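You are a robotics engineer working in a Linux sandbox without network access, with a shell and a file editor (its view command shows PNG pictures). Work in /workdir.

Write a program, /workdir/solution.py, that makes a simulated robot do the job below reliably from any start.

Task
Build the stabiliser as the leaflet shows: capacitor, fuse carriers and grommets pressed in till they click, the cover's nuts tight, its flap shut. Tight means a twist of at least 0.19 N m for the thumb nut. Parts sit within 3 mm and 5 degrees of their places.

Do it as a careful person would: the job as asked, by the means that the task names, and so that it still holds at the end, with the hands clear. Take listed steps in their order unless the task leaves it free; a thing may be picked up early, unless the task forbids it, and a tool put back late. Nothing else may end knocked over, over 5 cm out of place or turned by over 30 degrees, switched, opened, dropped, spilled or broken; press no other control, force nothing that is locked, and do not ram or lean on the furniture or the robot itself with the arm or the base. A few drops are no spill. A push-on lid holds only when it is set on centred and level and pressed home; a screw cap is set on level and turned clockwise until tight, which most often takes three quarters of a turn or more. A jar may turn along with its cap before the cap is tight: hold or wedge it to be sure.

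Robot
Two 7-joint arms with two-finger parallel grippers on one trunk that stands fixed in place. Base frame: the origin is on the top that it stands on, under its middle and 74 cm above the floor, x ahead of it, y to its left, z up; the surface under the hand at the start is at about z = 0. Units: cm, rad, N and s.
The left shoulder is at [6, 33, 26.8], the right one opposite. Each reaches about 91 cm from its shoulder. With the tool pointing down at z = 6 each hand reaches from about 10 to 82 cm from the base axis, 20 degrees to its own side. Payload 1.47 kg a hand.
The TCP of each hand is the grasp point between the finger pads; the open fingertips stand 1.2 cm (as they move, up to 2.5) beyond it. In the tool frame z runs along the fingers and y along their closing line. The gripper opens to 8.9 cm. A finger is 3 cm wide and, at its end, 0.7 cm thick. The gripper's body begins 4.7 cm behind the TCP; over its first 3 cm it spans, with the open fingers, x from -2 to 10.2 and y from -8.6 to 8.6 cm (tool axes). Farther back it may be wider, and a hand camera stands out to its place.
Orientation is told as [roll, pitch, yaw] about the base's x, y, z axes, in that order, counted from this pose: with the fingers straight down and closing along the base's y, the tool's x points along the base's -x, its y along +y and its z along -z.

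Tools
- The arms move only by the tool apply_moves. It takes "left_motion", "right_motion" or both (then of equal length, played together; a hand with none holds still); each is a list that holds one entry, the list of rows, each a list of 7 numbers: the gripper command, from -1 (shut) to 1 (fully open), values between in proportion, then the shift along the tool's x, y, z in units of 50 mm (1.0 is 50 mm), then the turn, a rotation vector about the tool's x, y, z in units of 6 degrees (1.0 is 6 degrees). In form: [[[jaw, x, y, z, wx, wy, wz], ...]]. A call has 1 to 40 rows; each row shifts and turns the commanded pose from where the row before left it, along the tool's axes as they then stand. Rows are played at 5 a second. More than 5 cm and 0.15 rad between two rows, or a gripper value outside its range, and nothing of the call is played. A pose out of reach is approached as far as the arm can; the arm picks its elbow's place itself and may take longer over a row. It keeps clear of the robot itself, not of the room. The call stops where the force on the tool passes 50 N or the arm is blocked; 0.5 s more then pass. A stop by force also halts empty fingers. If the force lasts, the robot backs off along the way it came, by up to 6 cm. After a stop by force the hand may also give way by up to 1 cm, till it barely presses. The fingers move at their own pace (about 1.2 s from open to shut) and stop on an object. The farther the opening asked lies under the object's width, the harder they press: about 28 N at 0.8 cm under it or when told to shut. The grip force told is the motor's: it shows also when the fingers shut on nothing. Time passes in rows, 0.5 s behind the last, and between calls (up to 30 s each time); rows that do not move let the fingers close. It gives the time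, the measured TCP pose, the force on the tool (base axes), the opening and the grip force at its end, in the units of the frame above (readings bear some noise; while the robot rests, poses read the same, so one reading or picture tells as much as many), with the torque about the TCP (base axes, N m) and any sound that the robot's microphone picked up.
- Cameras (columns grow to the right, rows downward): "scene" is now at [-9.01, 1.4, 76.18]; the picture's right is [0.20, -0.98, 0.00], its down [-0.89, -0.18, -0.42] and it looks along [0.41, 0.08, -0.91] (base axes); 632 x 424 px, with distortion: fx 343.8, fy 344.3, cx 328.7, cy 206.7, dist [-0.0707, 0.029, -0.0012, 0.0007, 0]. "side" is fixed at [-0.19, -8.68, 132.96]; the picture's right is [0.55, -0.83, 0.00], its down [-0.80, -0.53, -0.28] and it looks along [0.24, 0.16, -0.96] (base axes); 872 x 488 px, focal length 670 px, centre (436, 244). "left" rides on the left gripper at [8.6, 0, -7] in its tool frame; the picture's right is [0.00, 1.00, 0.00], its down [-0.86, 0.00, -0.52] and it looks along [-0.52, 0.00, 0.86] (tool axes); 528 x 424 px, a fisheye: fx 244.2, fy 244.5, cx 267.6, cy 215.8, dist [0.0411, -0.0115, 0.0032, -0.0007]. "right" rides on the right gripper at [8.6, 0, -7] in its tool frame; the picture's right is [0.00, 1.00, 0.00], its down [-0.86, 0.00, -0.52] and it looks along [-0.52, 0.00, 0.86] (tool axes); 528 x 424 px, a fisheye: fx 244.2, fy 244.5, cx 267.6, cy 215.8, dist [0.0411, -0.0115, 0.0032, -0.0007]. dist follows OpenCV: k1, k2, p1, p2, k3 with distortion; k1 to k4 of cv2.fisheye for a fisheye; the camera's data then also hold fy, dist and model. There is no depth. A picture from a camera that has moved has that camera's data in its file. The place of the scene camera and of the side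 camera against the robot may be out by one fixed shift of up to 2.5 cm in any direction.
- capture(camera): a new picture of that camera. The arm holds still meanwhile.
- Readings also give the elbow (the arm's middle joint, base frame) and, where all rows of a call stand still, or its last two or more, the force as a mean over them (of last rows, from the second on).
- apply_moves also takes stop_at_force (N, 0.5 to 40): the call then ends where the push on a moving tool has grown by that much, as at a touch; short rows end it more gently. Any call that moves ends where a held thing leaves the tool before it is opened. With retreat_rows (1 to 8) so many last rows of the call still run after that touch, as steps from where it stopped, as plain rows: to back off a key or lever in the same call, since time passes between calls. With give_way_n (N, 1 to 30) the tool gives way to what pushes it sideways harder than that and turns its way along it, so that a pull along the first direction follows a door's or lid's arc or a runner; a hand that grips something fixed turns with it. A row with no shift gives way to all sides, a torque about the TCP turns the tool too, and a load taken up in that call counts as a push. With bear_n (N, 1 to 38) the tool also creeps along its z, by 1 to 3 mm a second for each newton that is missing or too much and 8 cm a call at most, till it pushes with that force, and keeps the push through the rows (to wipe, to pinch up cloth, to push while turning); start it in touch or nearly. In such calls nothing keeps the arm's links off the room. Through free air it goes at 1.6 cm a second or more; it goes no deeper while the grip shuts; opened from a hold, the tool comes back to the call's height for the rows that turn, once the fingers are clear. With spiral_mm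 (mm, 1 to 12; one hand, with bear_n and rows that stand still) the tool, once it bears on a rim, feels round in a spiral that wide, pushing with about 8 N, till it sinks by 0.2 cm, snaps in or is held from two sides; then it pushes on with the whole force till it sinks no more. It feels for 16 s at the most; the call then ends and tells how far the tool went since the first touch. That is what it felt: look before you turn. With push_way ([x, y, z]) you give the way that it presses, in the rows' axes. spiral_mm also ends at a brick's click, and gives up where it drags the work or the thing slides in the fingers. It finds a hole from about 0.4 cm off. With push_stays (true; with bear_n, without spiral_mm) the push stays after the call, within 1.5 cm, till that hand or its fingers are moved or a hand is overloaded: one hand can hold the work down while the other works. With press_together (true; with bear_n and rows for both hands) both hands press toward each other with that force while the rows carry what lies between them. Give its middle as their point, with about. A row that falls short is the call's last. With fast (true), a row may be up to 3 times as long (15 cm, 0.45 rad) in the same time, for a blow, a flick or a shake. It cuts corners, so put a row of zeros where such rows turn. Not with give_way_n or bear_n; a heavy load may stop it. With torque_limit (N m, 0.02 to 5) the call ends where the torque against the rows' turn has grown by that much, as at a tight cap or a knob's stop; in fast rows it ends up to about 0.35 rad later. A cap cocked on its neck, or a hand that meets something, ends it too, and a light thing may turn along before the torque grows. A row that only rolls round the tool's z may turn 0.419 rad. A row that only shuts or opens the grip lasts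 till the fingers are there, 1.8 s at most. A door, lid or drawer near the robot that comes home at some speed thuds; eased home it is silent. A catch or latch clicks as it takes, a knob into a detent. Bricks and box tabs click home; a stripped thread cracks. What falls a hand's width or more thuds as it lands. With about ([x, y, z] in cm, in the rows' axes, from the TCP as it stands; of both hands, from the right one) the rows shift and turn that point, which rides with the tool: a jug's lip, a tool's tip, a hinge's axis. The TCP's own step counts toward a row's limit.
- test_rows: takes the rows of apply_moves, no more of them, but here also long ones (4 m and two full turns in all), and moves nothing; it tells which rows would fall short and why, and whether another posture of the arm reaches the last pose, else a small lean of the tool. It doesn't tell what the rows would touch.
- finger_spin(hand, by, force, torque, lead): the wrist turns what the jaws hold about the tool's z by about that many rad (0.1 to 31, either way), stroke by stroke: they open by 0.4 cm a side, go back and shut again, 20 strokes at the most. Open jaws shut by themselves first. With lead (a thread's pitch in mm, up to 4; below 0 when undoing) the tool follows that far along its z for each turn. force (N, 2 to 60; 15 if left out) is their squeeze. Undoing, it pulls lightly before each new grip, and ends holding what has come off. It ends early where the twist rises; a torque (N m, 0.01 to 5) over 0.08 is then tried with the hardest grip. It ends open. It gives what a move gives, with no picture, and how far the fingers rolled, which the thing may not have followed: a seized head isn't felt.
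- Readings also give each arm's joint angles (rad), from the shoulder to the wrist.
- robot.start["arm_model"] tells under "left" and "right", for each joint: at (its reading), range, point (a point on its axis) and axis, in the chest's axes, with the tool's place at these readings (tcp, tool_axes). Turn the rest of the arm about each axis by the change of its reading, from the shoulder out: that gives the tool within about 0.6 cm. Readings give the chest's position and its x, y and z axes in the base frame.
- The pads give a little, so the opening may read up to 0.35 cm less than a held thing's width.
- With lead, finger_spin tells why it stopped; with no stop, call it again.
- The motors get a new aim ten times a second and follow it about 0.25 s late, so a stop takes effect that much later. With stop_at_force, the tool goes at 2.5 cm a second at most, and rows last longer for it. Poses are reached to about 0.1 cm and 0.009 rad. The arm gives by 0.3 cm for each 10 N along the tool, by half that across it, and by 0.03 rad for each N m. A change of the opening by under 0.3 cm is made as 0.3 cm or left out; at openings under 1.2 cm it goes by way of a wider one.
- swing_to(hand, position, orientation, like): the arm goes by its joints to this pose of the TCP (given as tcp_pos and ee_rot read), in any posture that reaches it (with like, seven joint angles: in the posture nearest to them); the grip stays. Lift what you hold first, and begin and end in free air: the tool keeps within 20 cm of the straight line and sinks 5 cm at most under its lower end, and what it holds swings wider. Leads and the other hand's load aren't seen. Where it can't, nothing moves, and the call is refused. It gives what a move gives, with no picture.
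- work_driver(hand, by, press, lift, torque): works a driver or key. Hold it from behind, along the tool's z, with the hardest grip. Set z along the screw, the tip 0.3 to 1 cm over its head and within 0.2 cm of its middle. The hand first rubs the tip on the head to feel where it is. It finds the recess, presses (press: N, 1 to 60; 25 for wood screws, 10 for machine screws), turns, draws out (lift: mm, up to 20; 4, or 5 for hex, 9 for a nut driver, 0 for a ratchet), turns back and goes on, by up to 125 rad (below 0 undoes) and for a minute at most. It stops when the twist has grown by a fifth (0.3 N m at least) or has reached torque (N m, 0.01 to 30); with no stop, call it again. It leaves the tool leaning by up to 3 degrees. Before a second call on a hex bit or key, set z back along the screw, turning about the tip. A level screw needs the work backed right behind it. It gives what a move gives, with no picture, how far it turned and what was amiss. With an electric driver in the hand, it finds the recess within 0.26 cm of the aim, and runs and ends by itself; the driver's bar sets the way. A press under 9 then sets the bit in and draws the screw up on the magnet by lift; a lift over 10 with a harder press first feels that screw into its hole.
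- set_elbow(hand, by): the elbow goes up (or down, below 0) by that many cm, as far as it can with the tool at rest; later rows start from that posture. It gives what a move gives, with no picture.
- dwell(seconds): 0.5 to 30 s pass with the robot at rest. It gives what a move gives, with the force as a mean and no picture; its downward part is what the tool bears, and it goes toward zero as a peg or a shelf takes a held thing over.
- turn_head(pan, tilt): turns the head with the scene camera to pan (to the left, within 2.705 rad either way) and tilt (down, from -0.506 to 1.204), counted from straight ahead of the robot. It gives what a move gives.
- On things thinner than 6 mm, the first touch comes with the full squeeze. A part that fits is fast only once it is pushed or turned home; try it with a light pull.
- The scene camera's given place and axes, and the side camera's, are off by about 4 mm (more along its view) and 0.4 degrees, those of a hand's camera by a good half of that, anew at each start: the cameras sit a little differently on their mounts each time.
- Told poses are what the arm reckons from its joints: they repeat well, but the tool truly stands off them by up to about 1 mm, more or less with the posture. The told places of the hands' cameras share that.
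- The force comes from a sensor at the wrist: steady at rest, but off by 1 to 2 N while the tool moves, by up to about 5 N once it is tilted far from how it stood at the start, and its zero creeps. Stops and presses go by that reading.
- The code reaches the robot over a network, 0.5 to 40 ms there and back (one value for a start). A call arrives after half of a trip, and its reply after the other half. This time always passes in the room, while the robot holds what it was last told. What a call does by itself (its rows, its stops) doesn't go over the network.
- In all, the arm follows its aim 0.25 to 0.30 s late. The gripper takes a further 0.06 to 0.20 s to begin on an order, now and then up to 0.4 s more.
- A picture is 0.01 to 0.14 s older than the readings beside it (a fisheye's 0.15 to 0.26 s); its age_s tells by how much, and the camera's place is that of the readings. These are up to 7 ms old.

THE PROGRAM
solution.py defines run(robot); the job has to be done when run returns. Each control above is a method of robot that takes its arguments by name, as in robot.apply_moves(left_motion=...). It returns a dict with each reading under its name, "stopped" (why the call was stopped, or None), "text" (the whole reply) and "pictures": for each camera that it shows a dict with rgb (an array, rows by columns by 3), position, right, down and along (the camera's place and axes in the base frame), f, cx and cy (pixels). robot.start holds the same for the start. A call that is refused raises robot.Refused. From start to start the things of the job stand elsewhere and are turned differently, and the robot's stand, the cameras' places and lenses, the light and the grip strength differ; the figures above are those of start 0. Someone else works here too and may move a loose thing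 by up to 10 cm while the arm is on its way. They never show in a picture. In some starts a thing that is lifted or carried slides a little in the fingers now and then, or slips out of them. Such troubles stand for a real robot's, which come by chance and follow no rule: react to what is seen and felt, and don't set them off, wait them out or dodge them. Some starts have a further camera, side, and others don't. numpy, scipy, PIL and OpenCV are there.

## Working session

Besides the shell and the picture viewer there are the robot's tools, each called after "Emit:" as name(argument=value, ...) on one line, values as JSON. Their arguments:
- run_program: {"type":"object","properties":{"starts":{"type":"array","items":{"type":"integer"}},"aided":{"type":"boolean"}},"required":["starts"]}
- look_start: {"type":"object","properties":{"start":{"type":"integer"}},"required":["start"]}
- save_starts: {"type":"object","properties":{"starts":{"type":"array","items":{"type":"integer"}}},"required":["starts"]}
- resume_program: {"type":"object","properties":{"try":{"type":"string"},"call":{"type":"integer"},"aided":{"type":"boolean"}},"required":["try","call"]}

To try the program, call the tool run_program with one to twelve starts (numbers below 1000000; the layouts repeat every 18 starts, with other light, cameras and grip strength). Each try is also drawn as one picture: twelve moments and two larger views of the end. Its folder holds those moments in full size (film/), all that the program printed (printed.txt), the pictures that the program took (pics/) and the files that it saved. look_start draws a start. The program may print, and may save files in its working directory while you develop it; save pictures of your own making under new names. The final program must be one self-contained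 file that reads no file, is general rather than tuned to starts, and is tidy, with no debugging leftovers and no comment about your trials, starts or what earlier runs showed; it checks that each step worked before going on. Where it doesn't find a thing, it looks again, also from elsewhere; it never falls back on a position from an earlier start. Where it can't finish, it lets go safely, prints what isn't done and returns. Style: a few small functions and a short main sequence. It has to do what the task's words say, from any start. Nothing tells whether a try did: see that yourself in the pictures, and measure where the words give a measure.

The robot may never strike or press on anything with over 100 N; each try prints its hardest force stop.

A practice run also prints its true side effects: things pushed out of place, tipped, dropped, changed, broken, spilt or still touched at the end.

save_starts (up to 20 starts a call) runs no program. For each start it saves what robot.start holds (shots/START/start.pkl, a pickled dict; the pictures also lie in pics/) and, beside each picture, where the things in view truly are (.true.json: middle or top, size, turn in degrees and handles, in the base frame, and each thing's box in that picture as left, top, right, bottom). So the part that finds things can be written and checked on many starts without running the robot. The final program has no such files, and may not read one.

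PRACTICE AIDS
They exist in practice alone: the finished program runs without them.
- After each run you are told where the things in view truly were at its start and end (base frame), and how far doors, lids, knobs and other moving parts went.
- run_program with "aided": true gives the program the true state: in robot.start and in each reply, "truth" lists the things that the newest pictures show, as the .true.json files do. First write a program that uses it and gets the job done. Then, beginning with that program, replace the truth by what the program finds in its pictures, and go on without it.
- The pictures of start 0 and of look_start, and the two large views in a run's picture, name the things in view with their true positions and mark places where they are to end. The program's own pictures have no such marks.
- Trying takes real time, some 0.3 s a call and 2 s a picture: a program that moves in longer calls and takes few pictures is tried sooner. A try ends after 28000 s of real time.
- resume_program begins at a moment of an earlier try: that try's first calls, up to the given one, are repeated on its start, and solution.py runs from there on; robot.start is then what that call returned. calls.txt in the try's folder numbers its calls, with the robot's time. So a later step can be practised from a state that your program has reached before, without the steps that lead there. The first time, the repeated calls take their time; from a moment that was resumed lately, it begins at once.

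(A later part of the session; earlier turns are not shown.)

```bash
cd /workdir && cat src/d_fitting.py src/e_room.py
```

```text
# ---------------------------------------------------------------------------- fitting shapes to pictures

def about(pose, point, steps):
    """The pose, shifted and turned about one of its points by steps in the room's axes."""
    pivot = shift(*np.moveaxis(place(pose, [point])[..., 0, :], -1, 0))
    return pivot @ nudge(steps) @ inv(pivot) @ pose


def judge(kind, views, spot, count=26):
    """A function that scores poses near a spot by the colours, and tells how much of what it might score that is."""
    samples, limit = [], 0
    for view in views:
        steps = np.linspace(-1, 1, count) * (1.1 * kind.size + 0.7) * view.focus[0] / norm(spot - origin(view.pose))
        pixels = view.project(spot) + np.reshape(np.meshgrid(steps, steps), (2, -1)).T
        pixels = pixels[view.read(view.clear, pixels)]
        table = {name: evidence(view.read(view.colour, pixels), name) for name in set(kind.rough.paints)}
        samples.append((origin(view.pose), view.rays(pixels), np.array([table[name] for name in kind.rough.paints[:-1]] + [0 * pixels[:, 0]])))
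        limit += np.max([table[name] for name, _ in kind.signs if name in table], 0, initial=0).sum()

    def verdict(poses):
        total, area = 0, 0
        for eye, rays, gains in samples:
            paint = kind.rough.cast(poses, eye, rays)[1]
            total, area = total + gains[paint, np.arange(len(rays))].sum(1), area + (paint >= 0).sum(1)
        return total / (np.maximum(area, limit) + 10), total
    return verdict


def match(kind, views, spot, heights=(0,)):
    """For each way that a thing may lie near a spot, the best first: its score, how well it explains the colours, and its pose.

    Given heights above the table to start from, the thing may also lie raised and tilted."""
    verdict, random = judge(kind, views, spot), np.random.default_rng(0)
    spread = np.array([0.6, 0.6, 0.5, 0.07, 0.07, min(0.3, 1.2 / kind.size)]) * [1, 1, any(heights), any(heights), any(heights), 1]
    best = []
    for rest in kind.rests:
        poses = chain(shift(*spot[:2], np.array(heights)), around(18), rest)
        score = verdict(poses)[1]
        for scale in np.repeat([1, 0.6, 0.35, 0.2, 0.1], 1 + any(heights)):
            keep = np.argsort(-score)[:int(3 + 6 * scale)]
            fresh = about(poses[random.choice(keep, 50)], kind.solid.centre, random.normal(size=(50, 6)) * spread * scale)
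            fresh[:, 2, 3] -= np.minimum(place(fresh, kind.solid.corners)[..., 2].min(1), 0)
            poses, score = np.vstack([poses[keep], fresh]), np.r_[score[keep], verdict(fresh)[1]]
        best.append(poses[score.argmax()])
    quality, score = verdict(np.array(best))
    return [(score[k], quality[k], best[k]) for k in np.argsort(-score)]


def trace(kind, pose, view, reach):
    """Points on the shape's visible edges, the ways across them, and the pixels at which the picture has them."""
    starts, ends = kind.strokes[reach > 2]
    points = (starts + ends) / 2
    pixels, along = view.project(place(pose, points)), view.project(place(pose, ends)) - view.project(place(pose, starts))
    across = along[:, ::-1] * [1, -1] / (norm(along, axis=1, keepdims=True) + 1e-9)
    depths, paints = kind.solid.cast(pose[None], origin(view.pose), view.rays(pixels + np.multiply.outer([-0.5, 0.5], across)))
    sides = kind.solid.paints[paints]
    vague = np.isin(sides, ("shade", "blue"))
    keep = ((sides[0] != sides[1]) & (sides != "any").all(0) & ~vague.all(0) & (depths.max(0) > norm(place(pose, points) - origin(view.pose), axis=1) - 0.3)
            & view.read(view.clear, pixels + np.multiply.outer([-2, 2], across)).all(0) & (norm(along, axis=1) > 0.6))
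    points, pixels, across, sides, vague = points[keep], pixels[keep], across[keep], sides[:, keep], vague[:, keep]
    if not len(points):
        return points, across, pixels
    offsets = np.arange(-reach - 1.5, reach + 1.6, 0.5)
    line = (pixels[:, None] + offsets[:, None] * across[:, None]).astype(np.float32)
    rgb, colours = (cv2.remap(image, line, None, cv2.INTER_CUBIC) for image in (view.rgb, view.colour))
    left, right = alike = np.full((2,) + line.shape[:2], 0.3)
    for name in set(sides[~vague]):
        alike[sides == name] = likeness(colours, name)[np.nonzero(sides == name)[1]] + 0.003
    lean = np.log(left / right)
    slope = norm(rgb[:, 4:] - rgb[:, :-4], axis=-1)
    before, at, after = slope[:, :-2], slope[:, 1:-1], slope[:, 2:]
    merit = at * (at >= before) * (at > after) * np.clip(lean[:, 1:-5] - lean[:, 5:-1], 0, 1) * np.sqrt(left[:, :-6] * right[:, 6:])
    peak = offsets[3:-3] + 0.25 * (after - before) / np.maximum(2 * at - before - after, 1e-6)
    offset = np.where(merit.max(1) > 0.3, peak[np.arange(len(peak)), merit.argmax(1)], 99)
    return points, across, pixels + offset[:, None] * across


def refine(kind, pose, views, freedom, frame=None, mount=np.zeros(6), reaches=(6, 3, 2, 2)):
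    """Pulls a pose on to the edges in the pictures, as far as its freedom in that frame lets it.

    Returns the pose, the share of its edges that were met, and a correction of the camera's mount within the given freedom."""
    frame = shift(*place(pose, [kind.solid.centre])[0]) if frame is None else frame
    scale, state = np.r_[freedom, mount], np.zeros(12)

    def seen(view, states):
        return view.pose @ inv(nudge(states[..., 6:] * mount)) @ inv(view.pose) @ frame @ nudge(states[..., :6] * freedom) @ inv(frame) @ pose

    for reach in reaches:
        traces = [trace(kind, seen(view, state), view, reach) for view in views]
        weight = np.concatenate([np.full(len(points), 150 / (len(points) + 30)) for points, _, _ in traces])
        for tolerance in (0.8 * reach, 0.5 * reach + 0.5, 0.3 * reach + 0.9):
            states = state + 0.01 * np.eye(13, 12, -1)
            misfit = np.hstack([((view.project(place(seen(view, states), points)) - target) * across).sum(-1)
                                for view, (points, across, target) in zip(views, traces)])
            slopes = (misfit[1:] - misfit[0]) / 0.01
            pull = slopes * weight / (1 + (misfit[0] / tolerance) ** 2) ** 2
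            state = state - np.linalg.solve(pull @ slopes.T + np.eye(12), pull @ misfit[0] + state)
    step = state * scale
    return frame @ nudge(step[:6]) @ inv(frame) @ pose, (abs(misfit[0]) < 1).sum() / (len(weight) + 5), nudge(step[6:])


def spots(kind, views, count):
    """The likeliest places for a thing: where its top view fits the map of its telling colours."""
    steps = np.arange(-int(kind.size / CELL) - 3, int(kind.size / CELL) + 4) * CELL
    rays = np.stack(np.meshgrid(steps, steps, [-200], indexing="ij"), -1).reshape(-1, 3)
    tops = kind.rough.paints[kind.rough.cast(around(24), [0, 0, 200], rays)[1]].reshape(24, len(steps), len(steps))
    fit = 1
    for colour, height in kind.signs:
        points, shown, seen = FLOOR + [0, 0, height], 0, 0.3
        for view in views:
            pixels = view.project(points)
            weight = view.read(view.clear, pixels) * (30 / norm(points - origin(view.pose), axis=-1)) ** 3
            shown, seen = shown + weight * likeness(view.read(view.colour, pixels), colour), seen + weight
        masks = tops == kind.signs[0][0]
        fit = fit * np.max([cv2.filter2D(shown / seen, -1, mask / mask.sum() - ~mask / (~mask).sum(), borderType=cv2.BORDER_CONSTANT)
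                            for mask in masks], 0).clip(0) ** (1 / len(kind.signs))
    peaks = (fit == ndimage.maximum_filter(fit, len(steps) // 4 + 2)) & (fit > 0.07)
    return FLOOR[peaks][np.argsort(-fit[peaks])[:count]] + [0, 0, kind.solid.centre[2]]


def best_views(kind, views, spot, count=3):
    """The views that show most of what lies at a spot."""
    points = spot + 0.6 * kind.size * around(12)[:, :3, 0]
    merit = np.array([view.read(view.clear, view.project(points)).mean() ** 2 / norm(spot - origin(view.pose)) ** 2 for view in views])
    return [views[k] for k in np.argsort(-merit)[:count] if merit[k] > 0.2 * merit.max()]
# ---------------------------------------------------------------------------- the room

CELL = 0.5
FLOOR = np.stack(np.meshgrid(np.arange(-3, 72, CELL), np.arange(-80, 64, CELL), [0.0], indexing="ij"), -1)[:, :, 0]
LEVELS = np.array([0.3, 1, 1.7, 2.5, 3.5, 4.7, 6, 7.5, 9, 12, 15, 18, 21, 24, 28])
MAST = Solid(disc("black", 0, 0, 6, (0, 2)), box("black", (-4, 5), span(0, 4), (0, 12)),
             box("black", (-6, 3), span(0, 3), (0, 70)), box("black", (-16, 0), span(0, 9), (66, 90)))


def crease(views, along, across, axis):
    """The first place across at which a dark line runs over the green: the foot of a wall, or None."""
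    grid = np.zeros((len(across), len(along), 3))
    grid[..., axis], grid[..., 1 - axis] = across[:, None], along
    dips = []
    for view in views:
        pixels = view.project(grid)
        light = np.where(view.read((view.colour[..., 1] > -0.12) & view.clear, pixels), view.read(view.colour[..., 0], pixels), np.nan)
        dips.append(np.roll(light, 5, 0) + np.roll(light, -5, 0) - 2 * light)
    dips = np.ma.masked_invalid(np.hstack(dips)[5:-5])
    depth = np.where(dips.count(1) > 20, np.ma.median(dips, 1).filled(0), 0)
    first = np.argmax(depth > 0.3)
    return across[5 + first + depth[first:first + 8].argmax()] if depth[first] > 0.3 else None


class Room:
    """What the arms have to keep clear of: walls, known things, and a height map of all the rest."""

    def __init__(self):
        self.right, self.back = -99.0, 99.0
        self.fixtures, self.unit = [MAST], None
        self.redraw([])

    def redraw(self, views):
        """Starts the height map afresh from these views."""
        self.views, self.taken = views, []
        self.free = np.zeros(FLOOR.shape[:2] + LEVELS.shape, bool)
        self.carve(*views)

    def find_walls(self, views, doubt):
        right = crease(views, np.arange(-2, 65, 0.5), np.arange(-40, -100, -0.4), 1)
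        back = crease(views, np.arange(-70, -25, 0.5), np.arange(55, 100, 0.4), 0)
        self.right = self.right if right is None else right + doubt
        self.back = self.back if back is None else back - doubt

    def carve(self, *views):
        """Frees the space through which the views see bare table."""
        for view in views:
            bare = ndimage.binary_erosion(view.green)
            for k, z in enumerate(LEVELS):
                self.free[..., k] |= view.read(bare, view.project(FLOOR + [0, 0, z]))
        self.index()

    def clear(self, solid, pose, margin):
        """Takes a thing of known shape out of the height map."""
        near = norm(FLOOR - place(pose, [solid.centre]) * [1, 1, 0], axis=-1) < norm(solid.corners[0] - solid.centre) + 3
        top, distance = min(place(pose, solid.corners)[:, 2].max(), 13), np.full(near.shape, np.inf)
        columns = FLOOR[near][:, None] + np.outer(np.arange(0.5, top, 0.5), [0, 0, 1])
        distance[near] = solid.distance(place(inv(pose), columns)).min(1)
        self.free[distance < margin] = True
        self.free[(distance < 4) & (self.height <= 2.5 * top)] |= LEVELS >= max(top - 1.5, 6)
        self.index()

    def index(self):
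        self.height = np.where(self.free.any(2), LEVELS[self.free.argmax(2)], LEVELS[-1]) * ~self.free[..., 0]
        lower = ndimage.minimum_filter(self.height, 3)
        skin = [FLOOR[(self.height >= z) & (lower < z) | (self.height == z)] + [0, 0, z] for z in LEVELS]
        self.tree = cKDTree(np.vstack(skin + [[[0, 0, -9]]]))

    def wall_distance(self, centres):
        return np.minimum(centres[..., 1] - self.right, self.back - centres[..., 0])

    def give_way(self, centres, radii):
        """Takes the side wall to be nearer than thought if an arm was stopped close to it."""
        reach = (centres[:, 1] - radii).min()
        if reach < self.right + 5:
            self.right = max(self.right, reach) + 1.5

    def gap(self, centres, radii):
        """The least clearance of each set of balls, up to 3 cm."""
        near = np.minimum(np.minimum(centres[..., 2], self.wall_distance(centres)), radii + 3)
        low = centres[..., 2] - radii < LEVELS[-1] + 3
        near[low] = np.minimum(near[low], self.tree.query(centres[low], distance_upper_bound=radii.max() + 3)[0])
        for solid, pose in [(solid, np.eye(4)) for solid in self.fixtures] + ([(self.unit.kind.solid, self.unit.pose)] if self.unit else []):
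            local = place(inv(pose), centres)
            close = norm(np.maximum(abs(local - solid.centre) - solid.corners[-1] + solid.centre, 0), axis=-1) < near
            if close.any():
                near[close] = np.minimum(near[close], solid.distance(local[close]))
        return (near - radii).min(-1)

    def hides(self, point, eyes):
        """Whether something stands between a point and each of the eyes."""
        ways = (eyes - point) / norm(eyes - point, axis=1, keepdims=True)
        return self.gap(point + ways[:, None] * np.arange(6, 18, 0.5)[:, None], np.array([0.5])) < 0
```

```bash
cd /workdir && cat src/f_arm.py src/g_look.py
```

```text
# ---------------------------------------------------------------------------- the arms

OPEN = 8.9
# The right arm stretched upright, from its shoulder: link, the two ends of a rod, and its radius with a margin.
LINKS = [(0, (0, 0, -10), (0, 0, -2), 7), (2, (0, 7, 0), (0, 7, 11.5), 6.8), (2, (0, 0, 2), (0, 0, 23), 5.8),
         (3, (2, 1, 26), (5.2, 2, 29.3), 6), (4, (5.2, -7, 29.3), (-2.5, -7, 37.5), 7),
         (4, (-2.5, 0, 37.5), (-2.5, 0, 49), 5.7), (5, (-2.5, -4, 54), (-2.5, -5.5, 63.5), 6),
         (6, (-2.5, 2, 63.5), (-10.1, 0, 61), 5.5), (6, (-10.1, 0, 64), (-10.1, 0, 71), 5.5)]
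SEEDS = [(swivel, lean) for swivel in (0, -0.6, 0.6, -1.2, 1.2) for lean in (-0.5, 0.5)]


class Arm:
    """One arm: its kinematics, its clearances and its motions."""

    def __init__(self, robot, side, room):
        self.robot, self.side, self.room, self.other = robot, side, room, None
        model, chest = robot.start["arm_model"][side], np.array(robot.start["chest position"])
        self.zero, self.limits = np.array(model["at"]), np.array(model["range"])
        self.points = np.array(model["point"]) + chest
        self.axes = np.array(model["axis"]) / norm(model["axis"], axis=1, keepdims=True)
        self.twists = np.zeros((7, 4, 4))
        self.twists[:, :3, :3] = np.cross(np.eye(3), self.axes[:, None])
        self.twists[:, :3, 3] = np.cross(self.points, self.axes)
        self.tool = shift(*(model["tcp"] + chest))
        self.tool[:3, :3] = Rotation.from_matrix(np.transpose(model["tool_axes"])).as_matrix()
        self.sense = np.sign(self.axes[0, 2])
        rods = [(link, point * [1, self.sense, 1] + self.points[0], radius) for link, a, b, radius in LINKS
                for point in np.linspace(a, b, int(norm(np.subtract(a, b)) / 5) + 2)]
        self.link, centres, self.radii = map(np.array, zip(*rods))
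        self.centres = place(inv(self.frames(np.zeros(7))[self.link]), centres[:, None])
        self.held, self.held_width = None, 0.0
        self.take(robot.start)
        self.opening, self.home = self.width, self.joints
        room.fixtures.append(Solid(disc("white", *self.points[0, :2], 6.5, (0, 1.5)), disc("white", *self.points[0, :2], 5.2, (0, 20))))
        self.eye, self.mount, self.calibrated = inv(self.pose) @ View(robot.start["pictures"][side]).told, np.eye(4), False

    def take(self, reply):
        self.reply = reply
        self.pose = shift(*reply[self.side + "_tcp_pos"]) @ DOWN
        self.pose[:3, :3] = Rotation.from_euler("xyz", reply[self.side + "_ee_rot"]).as_matrix() @ DOWN[:3, :3]
        self.joints = np.array(reply[self.side + "_joint angles"])
        self.width, self.force = reply[self.side + "_gripper_width"], np.array(reply[self.side + "_force"])
        if self.held and self.width < self.held_width - 0.6:
            self.held = None
            raise Trouble("the part slipped out of the fingers")

    def frames(self, joints):
        """How each link is displaced at these joint angles."""
        frames = [np.broadcast_to(np.eye(4), joints.shape[:-1] + (4, 4))]
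        for twist, angle in zip(self.twists, np.moveaxis(joints - self.zero, -1, 0)[..., None, None]):
            frames.append(frames[-1] @ (np.eye(4) + np.sin(angle) * twist + (1 - np.cos(angle)) * (twist @ twist)))
        return np.stack(frames, -3)

    def solve(self, goals, joints, rounds=25):
        """The joint angles nearest to the given ones that reach the goals, and whether they do."""
        for _ in range(rounds):
            frames = self.frames(joints)
            tool = frames[:, 7] @ self.tool
            axes = (frames[:, :7, :3, :3] @ self.axes[..., None])[..., 0]
            levers = origin(tool)[:, None] - place(frames[:, :7], self.points[:, None])[:, :, 0]
            jacobian = np.concatenate([np.cross(axes, levers) / 30, axes], -1)
            spin = step_of(goals @ inv(tool))[:, 3:]
            error = np.hstack([(origin(goals) - origin(tool)) / 30, spin])
            step = (jacobian @ np.linalg.solve(np.swapaxes(jacobian, 1, 2) @ jacobian + 1e-3 * np.eye(6), error[..., None]))[..., 0]
            joints = joints + step / np.maximum(1, 2.5 * abs(step).max(1, keepdims=True))
        return joints, norm(error, axis=1) < 0.004

    def slack(self, joints):
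        return np.minimum(joints - self.limits[:, 0], self.limits[:, 1] - joints).min(-1)

    def body(self, joints):
        return place(self.frames(joints)[..., self.link, :, :], self.centres)[..., 0, :]

    def hand(self):
        """Balls that fill the gripper and what it holds, in the tool's frame."""
        balls = gripper(max(self.width, 0)).balls()
        if self.held:
            load = self.held.kind.rough.balls(0.5)
            balls = np.vstack([balls, np.c_[place(self.held.pose, load[:, :3]), load[:, 3]]])
        return balls

    def gap(self, joints, hand=None):
        """The clearance of the arm in these postures: as things stand if the hand is given, else with the other arm at home."""
        balls = gripper(4.0).balls(1.5) if hand is None else hand
        body, tips = self.body(joints), place(self.frames(joints)[:, 7] @ self.tool, balls[:, :3])
        centres, radii = np.concatenate([body, tips], 1), np.r_[self.radii, balls[:, 3]]
        outer, inner = np.r_[self.link >= 6, np.ones(len(balls), bool)], self.link <= 2
        other, palm = self.other, gripper(OPEN).balls(3)
        posture = other.home if hand is None else other.joints
        theirs = np.vstack([other.body(posture), place(other.frames(posture)[7] @ other.tool, palm[:, :3])])
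        gaps = [self.room.gap(body[:, ~inner], self.radii[~inner]), (self.room.wall_distance(body) - self.radii).min(1),
                between(centres, radii, theirs[None], np.r_[other.radii, palm[:, 3]] + 1),
                between(centres[:, outer], radii[outer], body[:, inner], self.radii[inner])]
        return np.min(gaps + ([] if hand is None else [self.room.gap(tips, balls[:, 3])]), 0)

    def rate(self, joints, reached):
        """How awkward these postures are; infinite where they will not do."""
        cost = np.full(len(joints), np.inf)
        good = reached & (self.slack(joints) > 0.12)
        if good.any():
            gap, joints = self.gap(joints[good]), joints[good]
            cost[good] = (np.where(gap > 0, 0.4 * (3 - gap), np.inf) + 0.4 * abs(joints[:, 2]) + 0.15 * abs(joints[:, 4])
                          + 3 * np.maximum(0.5 - self.slack(joints), 0) + 3 * np.maximum(0.5 - joints[:, [3, 5]].min(1), 0)
                          + np.maximum(-0.9 - joints[:, 1], 0) + np.maximum(abs(joints[:, 0]) - 1.5, 0))
        return cost

    def postures(self, *stages):
        """For each series of poses the best posture to begin it in, and its cost."""
        wrist = place(stages[0], [[0, 0, -25]])[:, 0] - self.points[0]
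        bearing = np.arctan2(wrist[:, 1], wrist[:, 0])
        roll = bearing - np.arctan2(stages[0][:, 1, 1], stages[0][:, 0, 1]) - np.pi / 2
        seeds = np.zeros((len(SEEDS), len(wrist), 7)) + [0, 0, 0, 1.8, 0, 1.4, 0]
        for seed, (swivel, lean) in zip(seeds, SEEDS):
            seed[:, 0], seed[:, 1], seed[:, 2], seed[:, 6] = self.sense * bearing + swivel, lean, -swivel, self.sense * roll
        first, reached = self.solve(np.tile(stages[0], (len(SEEDS), 1, 1)), seeds.reshape(-1, 7))
        joints = first = (first + np.pi) % (2 * np.pi) - np.pi
        cost = self.rate(first, reached)
        for stage in stages[1:]:
            joints, reached = self.solve(np.tile(stage, (len(SEEDS), 1, 1)), joints, 8)
            cost = np.maximum(cost, self.rate(joints, reached & np.isfinite(cost)))
        cost = (cost + 0.1 * norm(first - self.joints, axis=1)).reshape(len(SEEDS), -1)
        return first.reshape(seeds.shape)[cost.argmin(0), np.arange(len(wrist))], cost.min(0)

    def passable(self, start, end):
        """Whether the arm can swing straight between two postures."""
        share = np.linspace(0, 1, int(abs(end - start).max() / 0.06) + 3)[:, None]
        path = start + share * (end - start)
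        gaps, track = self.gap(path, self.hand()), origin(self.frames(path)[:, 7] @ self.tool)
        straight = track[0] + share * (track[-1] - track[0])
        return (gaps.min() > min(1.2, gaps[0] - 0.15, max(gaps[-1], 0) - 0.15)
                and norm(track - straight, axis=1).max() < 17 and track[:, 2].min() > straight[:, 2].min() - 4)

    def web(self, end):
        """Free postures around the way to a given one, the two ends first, and the cost of swinging between any two."""
        ends, random = np.array([self.joints, end]), np.random.default_rng(0)
        tools = self.frames(ends)[:, 7] @ self.tool
        anchors = np.vstack([self.solve(shift(z=rise) @ tools, ends)[0] for rise in (0, 4, 10, 18)] + [self.home])
        (first, second), (share, scale) = random.choice(anchors, (2, 600)), random.random((2, 600, 1))
        scatter = scale * random.normal(size=(600, 7)) * [0.5, 0.4, 0.5, 0.4, 0.3, 0.4, 0.3]
        nodes = np.vstack([anchors, first + share * (second - first) + scatter])
        gaps, costs = self.gap(nodes, self.hand()), self.rate(nodes, True)
        gaps[:2], costs[:2] = 3, 0
        usable = np.flatnonzero((gaps > 0.3) & (costs < 2.8))[:300]
        nodes, tolls = nodes[usable], 0.1 + np.maximum(1.5 - gaps[usable], 0) + 0.05 * costs[usable]
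        return nodes, (nodes[:, None] - nodes) ** 2 @ [1, 1, 0.6, 0.6, 0.2, 0.3, 0.05] + tolls[:, None] + tolls

    def routes(self, end):
        """Series of postures that lead to the given one through free air."""
        if self.passable(self.joints, end):
            yield [end]
        nodes, costs = self.web(end)
        costs[0, 1] = costs[1, 0] = 0
        passable = functools.cache(lambda a, b: self.passable(nodes[a], nodes[b]))
        for _ in range(150):
            onward, way = dijkstra(costs, indices=1, return_predecessors=True)[1], [0]
            while onward[way[-1]] >= 0:
                way.append(onward[way[-1]])
            blocked = [stage for stage in zip(way, way[1:]) if not passable(*stage)]
            if way[-1] == 1 and not blocked:
                stops, blocked = way[:2], [way[:2]]
                for node in way[2:]:
                    stops = stops[:-1 if costs[stops[-2], node] and passable(stops[-2], node) else None] + [node]
                yield [*nodes[stops[1:-1]], end]
            for a, b in blocked:
                costs[a, b] = costs[b, a] = 0

    def swing(self, joints, pose=None):
        """Swings straight to a posture. Tells whether the robot agreed to."""
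        pose = self.frames(joints)[7] @ self.tool if pose is None else pose
        angles = Rotation.from_matrix((pose @ DOWN)[:3, :3]).as_euler("xyz")
        try:
            self.take(self.robot.swing_to(hand=self.side, position=origin(pose).tolist(),
                                          orientation=angles.tolist(), like=joints.tolist()))
        except self.robot.Refused:
            return False
        return True

    @property
    def parked(self):
        return abs(self.joints - self.home).max() < 0.25

    def park(self):
        if not self.parked:
            self.travel(None, self.home)

    def travel(self, goal, joints):
        """Swings to a pose, in the given posture. Where the arm meets something it goes back a stage."""
        if joints is not self.home:
            self.other.park()
        routes = self.routes(joints)
        for _ in range(8):
            for via in next(routes, []):
                before = self.joints
                if not self.swing(via, goal if via is joints else None):
                    break
                if self.reply["stopped"]:
                    self.room.give_way(self.body(self.joints), self.radii)
                    self.swing(before)
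                    raise NoWay("the arm met something")
                routes = self.routes(joints)
                if norm(self.body(self.joints) - self.body(via), axis=1).max() > 4:
                    break
                if via is joints:
                    return
        raise NoWay("the arm finds no free way")

    def line(self, goal, opening=None, pace=2.5, pause=1, **options):
        """Moves the tool straight to a pose, by pace cm a row. Tells whether it got there unhindered."""
        self.opening = self.opening if opening is None else opening
        step = step_of(inv(self.pose) @ goal)
        count = int(min(max(norm(step[:3]) / pace, 25 * norm(step[3:]) / pace), 36)) + 1
        shifts = Rotation.from_rotvec(np.arange(count)[:, None] / count * step[3:]).inv().apply(step[:3] / count)
        jaw = float(np.clip(2 * self.opening / OPEN - 1, -1, 1))
        rows = [[jaw, *(row / 5).tolist(), *(np.degrees(step[3:]) / count / 6).tolist()] for row in shifts]
        self.take(self.robot.apply_moves(**{self.side + "_motion": [rows + [[jaw] + [0] * 6] * pause]}, **options))
        return not self.reply["stopped"] and "out of reach" not in self.reply["text"]

    def grip(self, opening):
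        self.opening = opening
        row = [float(np.clip(2 * opening / OPEN - 1, -1, 1))] + [0] * 6
        self.take(self.robot.apply_moves(**{self.side + "_motion": [[row] * 3]}))

    def picture(self):
        """Lets the arm come to rest, as a picture is a little older than its readings, and takes one."""
        self.take(self.robot.dwell(seconds=0.5))
        return View(self.robot.capture(camera=self.side)["pictures"][self.side], self.pose, self.width, self.mount)


def between(centres, radii, others, other_radii):
    """The least gap between two sets of balls."""
    squares = (centres ** 2).sum(-1)[..., None] + (others ** 2).sum(-1)[:, None] - 2 * centres @ np.swapaxes(others, 1, 2)
    return (np.sqrt(abs(squares)) - radii[:, None] - other_radii).min((1, 2))
# ---------------------------------------------------------------------------- looking and finding

SURVEY = {"left": [(28, 10), (40, 34), (22, 28), (12, 10), (42, 8)],
          "right": [(28, -12), (44, -20), (46, -44), (28, -42), (12, -16)]}
# How far a fit may shift and turn things, and a camera on its mount.
FLAT = np.array([1, 1, 0.002, 0.0002, 0.0002, 0.3])
LOOSE = np.array([1, 1, 0.7, 0.1, 0.1, 0.3])
MOUNT = np.array([0.2, 0.2, 0.3, 0.004, 0.004, 0.004])


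def wake(robot):
    """Finds the walls with the head camera and chooses where each arm waits."""
    room = Room()
    arms = [Arm(robot, side, room) for side in ("left", "right")]
    arms[0].other, arms[1].other = arms[::-1]
    robot.turn_head(pan=-0.6, tilt=1.05)
    room.find_walls([View(reply["pictures"]["scene"]) for reply in (robot.start, robot.capture(camera="scene"))], 2.5)
    for arm in arms:
        arm.line(shift(z=max(35 - arm.pose[2, 3], 0)) @ arm.pose, OPEN)
        arm.home = arm.joints
    for arm in arms:
        places = shift(arm.points[0, 0] + np.array([[20], [28]]), arm.points[0, 1] * np.array([1, 1.25]), 50)
        joints, cost = arm.postures(chain(places, around(8), DOWN))
        arm.home = joints[cost.argmin()]
    return arms


def first_of(plans):
    """Carries out the cheapest plan that works. A plan is a cost, an arm, a goal, a posture and whatever else."""
    for plan in sorted((plan for plan in plans if np.isfinite(plan[0])), key=lambda plan: plan[0])[:10]:
        try:
            plan[1].travel(*plan[2:4])
            return plan
        except NoWay:
            continue
    raise NoWay("no arm can get there")


def look(arms, point, distances=(19, 25, 32), pitches=(0, 15, 31, 45), apart=()):
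    """Takes a picture of a point, from a side that is in plain sight and unlike those of the views in apart."""
    room, plans = arms[0].room, []
    turned = chain(around(12), turn("y", np.array(pitches)), DOWN)
    sight = (turned @ arms[0].eye @ turn("x", 8))[:, :3, 2]
    sameness = np.zeros(len(turned))
    for view in apart:
        swing = np.arccos(np.clip(sight @ (point - origin(view.pose)) / norm(point - origin(view.pose)), -1, 1))
        roll = np.arccos(np.clip(turned[:, :3, 1] @ view.tool[:3, 1], -1, 1))
        sameness += 4 * np.maximum(0, 0.7 - swing) + 2 * np.maximum(0, 1.5 - roll) - 6 * sight[:, 2] / len(apart)
    for arm, distance in itertools.product(arms, distances):
        eyes, hand = point - distance * sight, arm.hand()
        goals = shift(*(eyes - origin(turned @ arm.eye)).T) @ turned
        free = np.flatnonzero(room.gap(place(goals, hand[:, :3]), hand[:, 3]) > 1.5)
        if len(free):
            joints, cost = arm.postures(goals[free])
            cost += 0.12 * distance + 3 * room.hides(point, eyes[free]) + sameness[free] + 1.5 * (not arm.other.parked)
            plans += [(cost[k], arm, goals[free[k]], joints[k]) for k in np.argsort(cost)[:4]]
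    view = first_of(plans)[1].picture()
    room.carve(view)
    return view


def candidates(room, kind, views, count=5):
    """Things of a kind that the views show lying about, the surest first."""
    for spot in spots(kind, views, count):
        _, quality, pose = match(kind, best_views(kind, views, spot), spot)[0]
        thing = Thing(kind, pose)
        known = room.taken + ([room.unit] if room.unit else [])
        if quality > 0.12 and all(other.kind.solid.distance(place(inv(other.pose), [thing.centre]))[0] > 0 for other in known):
            yield thing


def examine(kind, views, spot):
    """Fits a thing closely: flat on the table unless it clearly lies on something."""
    flat, raised = match(kind, views, spot), match(kind, views, spot, (0.5, 1.5, 2.5))
    lies_flat = kind is not cover and raised[0][0] < 1.15 * flat[0][0]
    matches = flat if lies_flat else raised
    fits = [refine(kind, pose, views, FLAT if lies_flat else LOOSE)
            for score, quality, pose in matches if score > 0.85 * matches[0][0] and quality > 0.25]
    pose, share, _ = max(fits, key=lambda fit: fit[1], default=(None, 0, None))
    return Thing(kind, pose, not lies_flat) if share > 0.25 else None


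def find(arms, kind, near=None):
    """Finds a loose part in the survey, or near a given spot, and examines it from two sides."""
    room, distances = arms[0].room, np.array([17, 23, 30]) + 0.7 * kind.size
    for spot in [near] if near is not None else (thing.centre for thing in candidates(room, kind, room.views)):
        views = [look(arms, spot, distances)]
        seen = [thing.centre for thing in candidates(room, kind, views, 3) if norm(thing.centre - spot) < 12]
        spot = min(seen, key=lambda centre: norm(centre - spot), default=spot)
        views.append(look(arms, spot, distances, apart=views))
        thing = examine(kind, views, spot)
        if thing:
            room.clear(kind.solid, thing.pose, 0.9)
            return thing, views
    raise Trouble(f"no {kind.name} is to be seen")


def survey(arms):
    """Maps the table from above with both hand cameras, and finds the case on it."""
    room, views = arms[0].room, []
    kind = room.unit.kind if room.unit else case
    for arm in arms:
        for x, y in SURVEY[arm.side]:
            with contextlib.suppress(NoWay):
                views.append(look([arm], np.array([x, max(y, room.right + 12), 0]), (34, 44), (23, 38)))
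    room.find_walls(views, 0.5)
    room.redraw(views)
    fits = [match(kind, best_views(kind, views, spot), spot)[0] for spot in spots(kind, views, 2)]
    if not fits:
        raise Trouble("the case is nowhere to be seen")
    room.unit = Thing(kind, max(fits, key=lambda fit: fit[1])[2])
    room.unit.pose = refine(kind, room.unit.pose, best_views(kind, views, room.unit.centre), FLAT)[0]
    room.clear(kind.solid, room.unit.pose, 1.3)
    for solid in room.fixtures:
        room.clear(solid, np.eye(4), 1)


def calibrate(arm):
    """Finds how the hand's camera sits on its mount, by looking at the case from three sides."""
    unit, views = arm.room.unit, []
    for _ in range(3):
        views.append(look([arm], unit.centre, (24, 30, 38), apart=views))
    pose, share, mount = refine(unit.kind, unit.pose, views, FLAT, mount=MOUNT, reaches=(8, 6, 3, 2, 2))
    if share < 0.55:
        raise Trouble("the case is not where it was")
    unit.pose, arm.mount, arm.calibrated = pose, arm.mount @ mount, True
```

```bash
cd /workdir && cat src/h_handle.py src/i_job.py
```

```text
# ---------------------------------------------------------------------------- picking and placing

RISE, PLAY = 7, 1.0
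# How far a part may sit off its reckoned pose in the fingers, in the tool's axes.
IN_HAND = np.array([0.4, 0.03, 0.03, 0.005, 0.1, 0.005])


def access(arm, tools, opening):
    """Costs and postures for coming straight down to these poses of the tool."""
    cost, joints = np.full(len(tools), np.inf), np.zeros((len(tools), 7))
    balls, gaps = gripper(opening).balls(), np.where((tools[:, 2, 2] < -0.45) & (abs(tools[:, 2, 1]) < 0.3), 3.0, -1)
    for z in (0, 1.5, 4):
        gaps[gaps > 0] = np.minimum(gaps[gaps > 0], arm.room.gap(place(shift(z=z) @ tools[gaps > 0], balls[:, :3]), balls[:, 3]))
    free = gaps > 0
    if free.any():
        joints[free], cost[free] = arm.postures(shift(z=RISE) @ tools[free], tools[free])
    return cost + 3 * np.maximum(0.6 - gaps, 0) + 2 * (1 + tools[:, 2, 2]), joints


def holding_costs(arms, kind, poses):
    """The cost of holding a part at each of the poses, by arm and by way of holding it."""
    return np.array([[access(arm, chain(poses, kind.turns, grip), width + PLAY)[0].reshape(len(poses), -1).min(1)
                      for width, grip in kind.holds] for arm in arms])


def stands(room, kind):
    """Poses in which a part can be set down on free patches of the table."""
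    patches = FLOOR[40:96:8, 112:212:8].reshape(-1, 3)
    busy = room.height > 0
    busy |= room.unit.kind.solid.distance(place(inv(room.unit.pose), FLOOR + [0, 0, 0.1])) < 1
    space = ndimage.distance_transform_edt(~busy)[40:96:8, 112:212:8].ravel() * CELL
    merit, chosen = np.minimum(space, kind.size + 8) - 0.05 * norm(patches - [30, 0, 0], axis=1), []
    for k in np.argsort(-merit):
        if not chosen or space[k] > kind.size + 1 and all(norm(patches[k] - other) > 10 for other in chosen):
            chosen.append(patches[k])
    return chain(shift(*np.reshape(chosen[:3], (-1, 3)).T), around(8), kind.stands)


def choose(arms, part, seat):
    """The ways to hold a part, cheapest first, each with where to set it down if it cannot go straight to its seat."""
    kind = part.kind
    picking = holding_costs(arms, kind, part.pose[None])
    seating = holding_costs(arms, kind, seat[None]) + np.array([kind.fit_cost(grip) for _, grip in kind.holds])[:, None]
    total, targets = picking + seating, [None]
    if total.min() > 9:
        poses = stands(arms[0].room, kind)
        staging = holding_costs(arms, kind, poses)
        onward = (staging + seating).min((0, 1))
        onward = np.minimum(onward, (staging + (staging + onward).min(2, keepdims=True)).min((0, 1)) + 2)
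        total, targets = np.concatenate([total, picking + staging + onward + 2], 2), targets + list(poses)
    ranked = sorted(np.ndindex(total.shape[:2]), key=lambda index: total[index].min())
    return [(total[a, k].min(), arms[a], kind.holds[k], targets[total[a, k].argmin()]) for a, k in ranked[:4] if np.isfinite(total[a, k].min())]


def pick(arms, part, views, seat):
    """Picks up a part. Returns the arm, and a pose to set the part down in if it has to be gripped anew."""
    kind, plans = part.kind, []
    for total, arm, (width, grip), target in choose(arms, part, seat):
        grips = kind.turns @ grip
        cost, joints = access(arm, part.pose @ grips, width + PLAY)
        plans += [(total + cost[k] - cost.min(), arm, shift(z=RISE) @ part.pose @ grips[k], joints[k], width, grips[k], target)
                  for k in np.argsort(cost)[:3]]
    _, arm, _, _, width, grip, target = first_of(plans)
    view = arm.picture()
    if judge(kind, [view], part.centre)(part.pose[None])[0][0] < 0.15:
        raise Trouble(f"the {kind.name} has moved")
    pose = refine(kind, part.pose, [view] + views, LOOSE if part.raised else FLAT)[0]
    arm.line(shift(z=RISE - 2) @ pose @ grip, width + PLAY, pause=4)
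    if not arm.line(pose @ grip, pace=0.6, stop_at_force=8):
        raise Trouble("the fingers met something")
    arm.grip(0)
    if abs(arm.width + 0.1 - width) > 0.35:
        arm.grip(width + PLAY)
        raise Trouble(f"the fingers missed the {kind.name}")
    arm.held, arm.held_width = Thing(kind, inv(grip)), arm.width
    arm.room.taken.append(part)
    arm.line(shift(z=RISE) @ arm.pose, pace=1.2)
    return arm, target


def carry(arm, poses, offset):
    """Carries the held part to the handiest of these poses, which it returns, and stays off it by a shift."""
    tools = poses @ inv(arm.held.pose)
    cost = access(arm, tools, arm.width + PLAY)[0]
    best = np.argsort(cost)[:6]
    goals = offset(tools[best]) @ tools[best]
    joints, more = arm.postures(goals, shift(z=RISE) @ tools[best], tools[best])
    return first_of(zip(cost[best] + 0.3 * more, [arm] * 6, goals, joints, poses[best]))[4]


def check_hold(arm):
    """Corrects the held part's pose in the fingers from a picture. Returns that view, with the part blanked out."""
    view, kind = arm.picture(), arm.held.kind
    pose = refine(kind, arm.pose @ arm.held.pose, [view], IN_HAND, arm.pose, reaches=(9, 6, 3, 2))[0]
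    arm.held.pose = inv(arm.pose) @ pose
    view.blank(kind.solid, pose)
    return view


def release(arm):
    arm.held = None
    arm.grip(arm.width + PLAY)
    arm.line(shift(z=RISE + 2) @ arm.pose, pace=1.5)


def set_down(arm, poses):
    """Sets the held part down in one of these poses. Returns where its centre then is."""
    kind = arm.held.kind
    pose = carry(arm, chain(poses, kind.turns), lambda tools: shift(z=RISE))
    check_hold(arm)
    arm.line(shift(z=1.5) @ pose @ inv(arm.held.pose))
    arm.line(shift(z=-2.2) @ arm.pose, pace=0.15, stop_at_force=3)
    release(arm)
    return Thing(kind, pose).centre


def fetch(arms, kind, seat):
    """Gets a part of this kind into one of the hands, held so that it can go into its seat. Returns that arm."""
    spot = None
    for _ in range(4):
        arm, target = pick(arms, *find(arms, kind, spot), arms[0].room.unit.pose @ seat)
        if target is None:
            return arm
        spot = set_down(arm, target)
    raise Trouble(f"no grip suits the {kind.name}")


def lookout(kind, tools):
    """The shifts from over a seat to where the camera sees the case past the held part."""
    back = -tools[..., :3, 0] / norm(tools[..., :2, 0], axis=-1, keepdims=True) * (0.5 * kind.size + 1)
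    return shift(back[..., 0], back[..., 1], RISE + 2)


def aim(arm, seat):
    """Looks at the held part and at the case. Returns the tool's pose at which the part is in its seat."""
    unit = arm.room.unit
    view = check_hold(arm)
    pose, share, _ = refine(unit.kind, unit.pose, [view], FLAT, reaches=(9, 6, 3, 2, 2))
    if share < 0.45:
        raise Trouble("the case is not where it was")
    unit.pose = pose
    return pose @ seat @ inv(arm.held.pose)


def offer(arm, seat, force):
    """Lowers the held part on to its seat, again and again, each time a little elsewhere. Yields how far it stays short."""
    unit, kind = arm.room.unit, arm.held.kind
    seat = inv(unit.pose) @ carry(arm, unit.pose @ seat @ kind.turns, lambda tools: lookout(kind, tools))
    post = arm.pose
    for x, y in [(0, 0), (0, 0), (0.1, 0), (-0.1, 0), (0, 0.1), (0, -0.1), (0.2, 0), (-0.2, 0)]:
        goal = aim(arm, shift(x, y) @ seat)
        arm.line(shift(z=RISE + 2) @ goal)
        arm.line(shift(z=4) @ goal, pace=1.2, pause=2, stop_at_force=8)
        arm.line(shift(z=-0.6 - 0.06 * force) @ goal, pace=0.2, pause=3, stop_at_force=force)
        yield arm.pose[2, 3] - goal[2, 3]
        arm.line(shift(z=RISE + 2) @ goal, pace=1.2)
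        arm.line(post)
    raise Trouble(f"the {kind.name} does not go in")
# ---------------------------------------------------------------------------- the job

def awkwardness(arms, poses):
    """How hard it is, with the case in these poses, to lean over its end with a fuse carrier and to stand upright on its studs."""
    jobs = [shift(FUSES[0], 0, 2.3) @ turn("z", 180) @ carrier.holds[5][1][None]] + [shift(x, 0, 9.7) @ around(4) @ DOWN for x in STUDS]
    return np.max([np.min([access(arm, chain(poses, tools), 4.5)[0].reshape(len(poses), -1).min(1) for arm in arms], 0) for tools in jobs], 0)


def handier_places(arms, pose):
    """Ways along which the case can slide to a handier place, each with its cost. None if it stands well enough."""
    if awkwardness(arms, pose[None])[0] < 4:
        return []
    steps = np.array([(x, y, 0, 0, 0, angle) for x in range(-8, 25, 4) for y in range(-16, 17, 4) for angle in np.arange(-1.6, 1.7, 0.4)])
    ways = about(pose, [0, 0, 0], steps[:, None] * np.linspace(0, 1, 9)[:, None])
    balls = Solid(box("any", span(0, 11), span(0, 5.3), (0.5, 2.5))).balls()
    gaps = arms[0].room.gap(place(ways, balls[:, :3]), balls[:, 3])
    effort = 0.08 * norm(steps * [1, 1, 0, 0, 0, 10], axis=1) + np.where((gaps >= min(0.45, gaps[0, 0])).all(1), 0, np.inf)
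    nearest = [k for k in np.argsort(effort)[:250] if np.isfinite(effort[k])]
    costs = effort[nearest] + awkwardness(arms, ways[nearest, -1])
    return [(costs[k], ways[nearest[k]]) for k in np.argsort(costs)[:6] if np.isfinite(costs[k])]


def place_case(arms):
    """Slides the case by its wall to a handier place, if the arms cannot do all the work where it stands."""
    room, unit, plans = arms[0].room, arms[0].room.unit, []
    room.unit = None
    ways, room.unit = handier_places(arms, unit.pose), unit
    holds = np.array([grip for _, grip in case.holds])
    for arm, (cost, way) in itertools.product(arms, ways):
        joints, more = arm.postures(shift(z=RISE) @ way[0] @ holds, *(way[::2, None] @ holds))
        more += access(arm, way[0] @ holds, 1.6)[0]
        plans += [(cost + more[k], arm, shift(z=RISE) @ way[0] @ grip, joints[k], way @ grip) for k, grip in enumerate(holds)]
    if plans:
        _, arm, _, _, tools = first_of(plans)
        arm.grip(1.6)
        if not arm.line(tools[0], pace=0.6, stop_at_force=8):
            raise Trouble("the fingers met something")
        arm.grip(0)
        for tool in tools[1:]:
            if not arm.line(shift(z=0.2) @ tool, pace=0.5, pause=0, stop_at_force=25):
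                break
        release(arm)
        survey(arms)


def finish(arm, kind, seat):
    """Lets go of a part that is in its seat, which makes it part of the case."""
    release(arm)
    arm.room.unit.kind = arm.room.unit.kind.joined(kind, seat)


def press_in(arms, kind, seat):
    arm = fetch(arms, kind, seat)
    for _ in offer(arm, seat, 26):
        if "snap" in arm.reply["text"]:
            return finish(arm, kind, seat)


def put_on_cover(arms, seat):
    arm = fetch(arms, cover, seat)
    for short in offer(arm, seat, 6):
        if short < 0.25:
            return finish(arm, cover, seat)


def tighten_nut(arms, seat):
    """Sets a nut on its stud and spins it down, then measures the twist that it takes."""
    arm = fetch(arms, nut, seat)
    if next(short for short in offer(arm, seat, 4) if short < 0.65) < -0.1:
        raise Trouble("the nut does not meet the thread")
    arm.held = None
    for _ in range(3):
        arm.take(arm.robot.finger_spin(hand=arm.side, by=31, force=15, torque=0.3, lead=1))
        arm.grip(0)
        arm.line(arm.pose @ turn("z", 15), pace=0.4, torque_limit=0.22)
        if arm.reply["stopped"]:
            return finish(arm, nut, seat)
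    release(arm)
    raise Trouble("the nut does not come tight")


def shut_flap(arms):
    """Tips the flap over with the closed fingers and presses it down until it clicks."""
    unit, plans = arms[0].room.unit, []
    arc = [(4.77 - 4.8 * np.cos(angle), 9.35 + 4.8 * np.sin(angle)) for angle in np.radians([75, 55, 35, 15, 0])]
    track = shift(-6.3, *np.transpose([(10, 19), (10, 14), *arc, (0, 8.8)]))
    for arm, roll in itertools.product(arms, (90, -90)):
        path = unit.pose @ track @ turn("z", roll) @ DOWN
        joints, cost = arm.postures(*path[[0, 1, -1], None])
        plans.append((cost[0], arm, path[0], joints[0], path))
    _, arm, _, _, path = first_of(plans)
    arm.grip(0)
    heard = ""
    for pose in path[1:]:
        free = arm.line(pose, pace=0.4, pause=0, stop_at_force=10)
        heard += arm.reply["text"]
        if not free:
            break
    arm.line(shift(z=RISE + 2) @ arm.pose)
    if "click" not in heard:
        raise Trouble("the flap did not click")


STEPS = [("case", place_case), ("capacitor", press_in, capacitor, shift(6.8, 1.4, 0.8)),
         *[(f"fuse carrier {k + 1}", press_in, carrier, shift(x, 0, 2.3)) for k, x in enumerate(FUSES)],
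         *[(f"grommet {k + 1}", press_in, grommet, shift(x, -4.9, 3.3)) for k, x in enumerate(NOTCHES)],
         ("cover", put_on_cover, shift(z=5.95)),
         *[(f"thumb nut {k + 1}", tighten_nut, shift(x, 0, 7.2)) for k, x in enumerate(STUDS)],
         ("flap", shut_flap)]


def stand_back(arms):
    """Lifts the hands clear, and sets down whatever they hold."""
    for arm in arms:
        if arm.pose[2, 3] < 16:
            arm.line(shift(z=16 - arm.pose[2, 3]) @ arm.pose, pace=1.2)
        if arm.held:
            set_down(arm, stands(arm.room, arm.held.kind))


def attempt(arms, step, arguments, stale):
    """Does a step. After any trouble it maps the table anew and starts the step over. Returns the last trouble, if it stays."""
    for _ in range(6):
        try:
            if stale:
                stand_back(arms)
                survey(arms)
            for arm in arms:
                if not arm.calibrated:
                    calibrate(arm)
            return step(arms, *arguments)
        except Trouble as trouble:
            reason, stale = str(trouble), True
    return reason


def run(robot):
    arms = wake(robot)
    for number, (name, step, *arguments) in enumerate(STEPS):
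        trouble = attempt(arms, step, arguments, number == 0 or STEPS[number - 1][0] == "cover")
        if trouble:
            print(f"Stopped at the {name}: {trouble}. Not done: {', '.join(name for name, *_ in STEPS[number:])}.")
            break
    with contextlib.suppress(Trouble):
        stand_back(arms)
        for arm in arms:
            arm.park()
```

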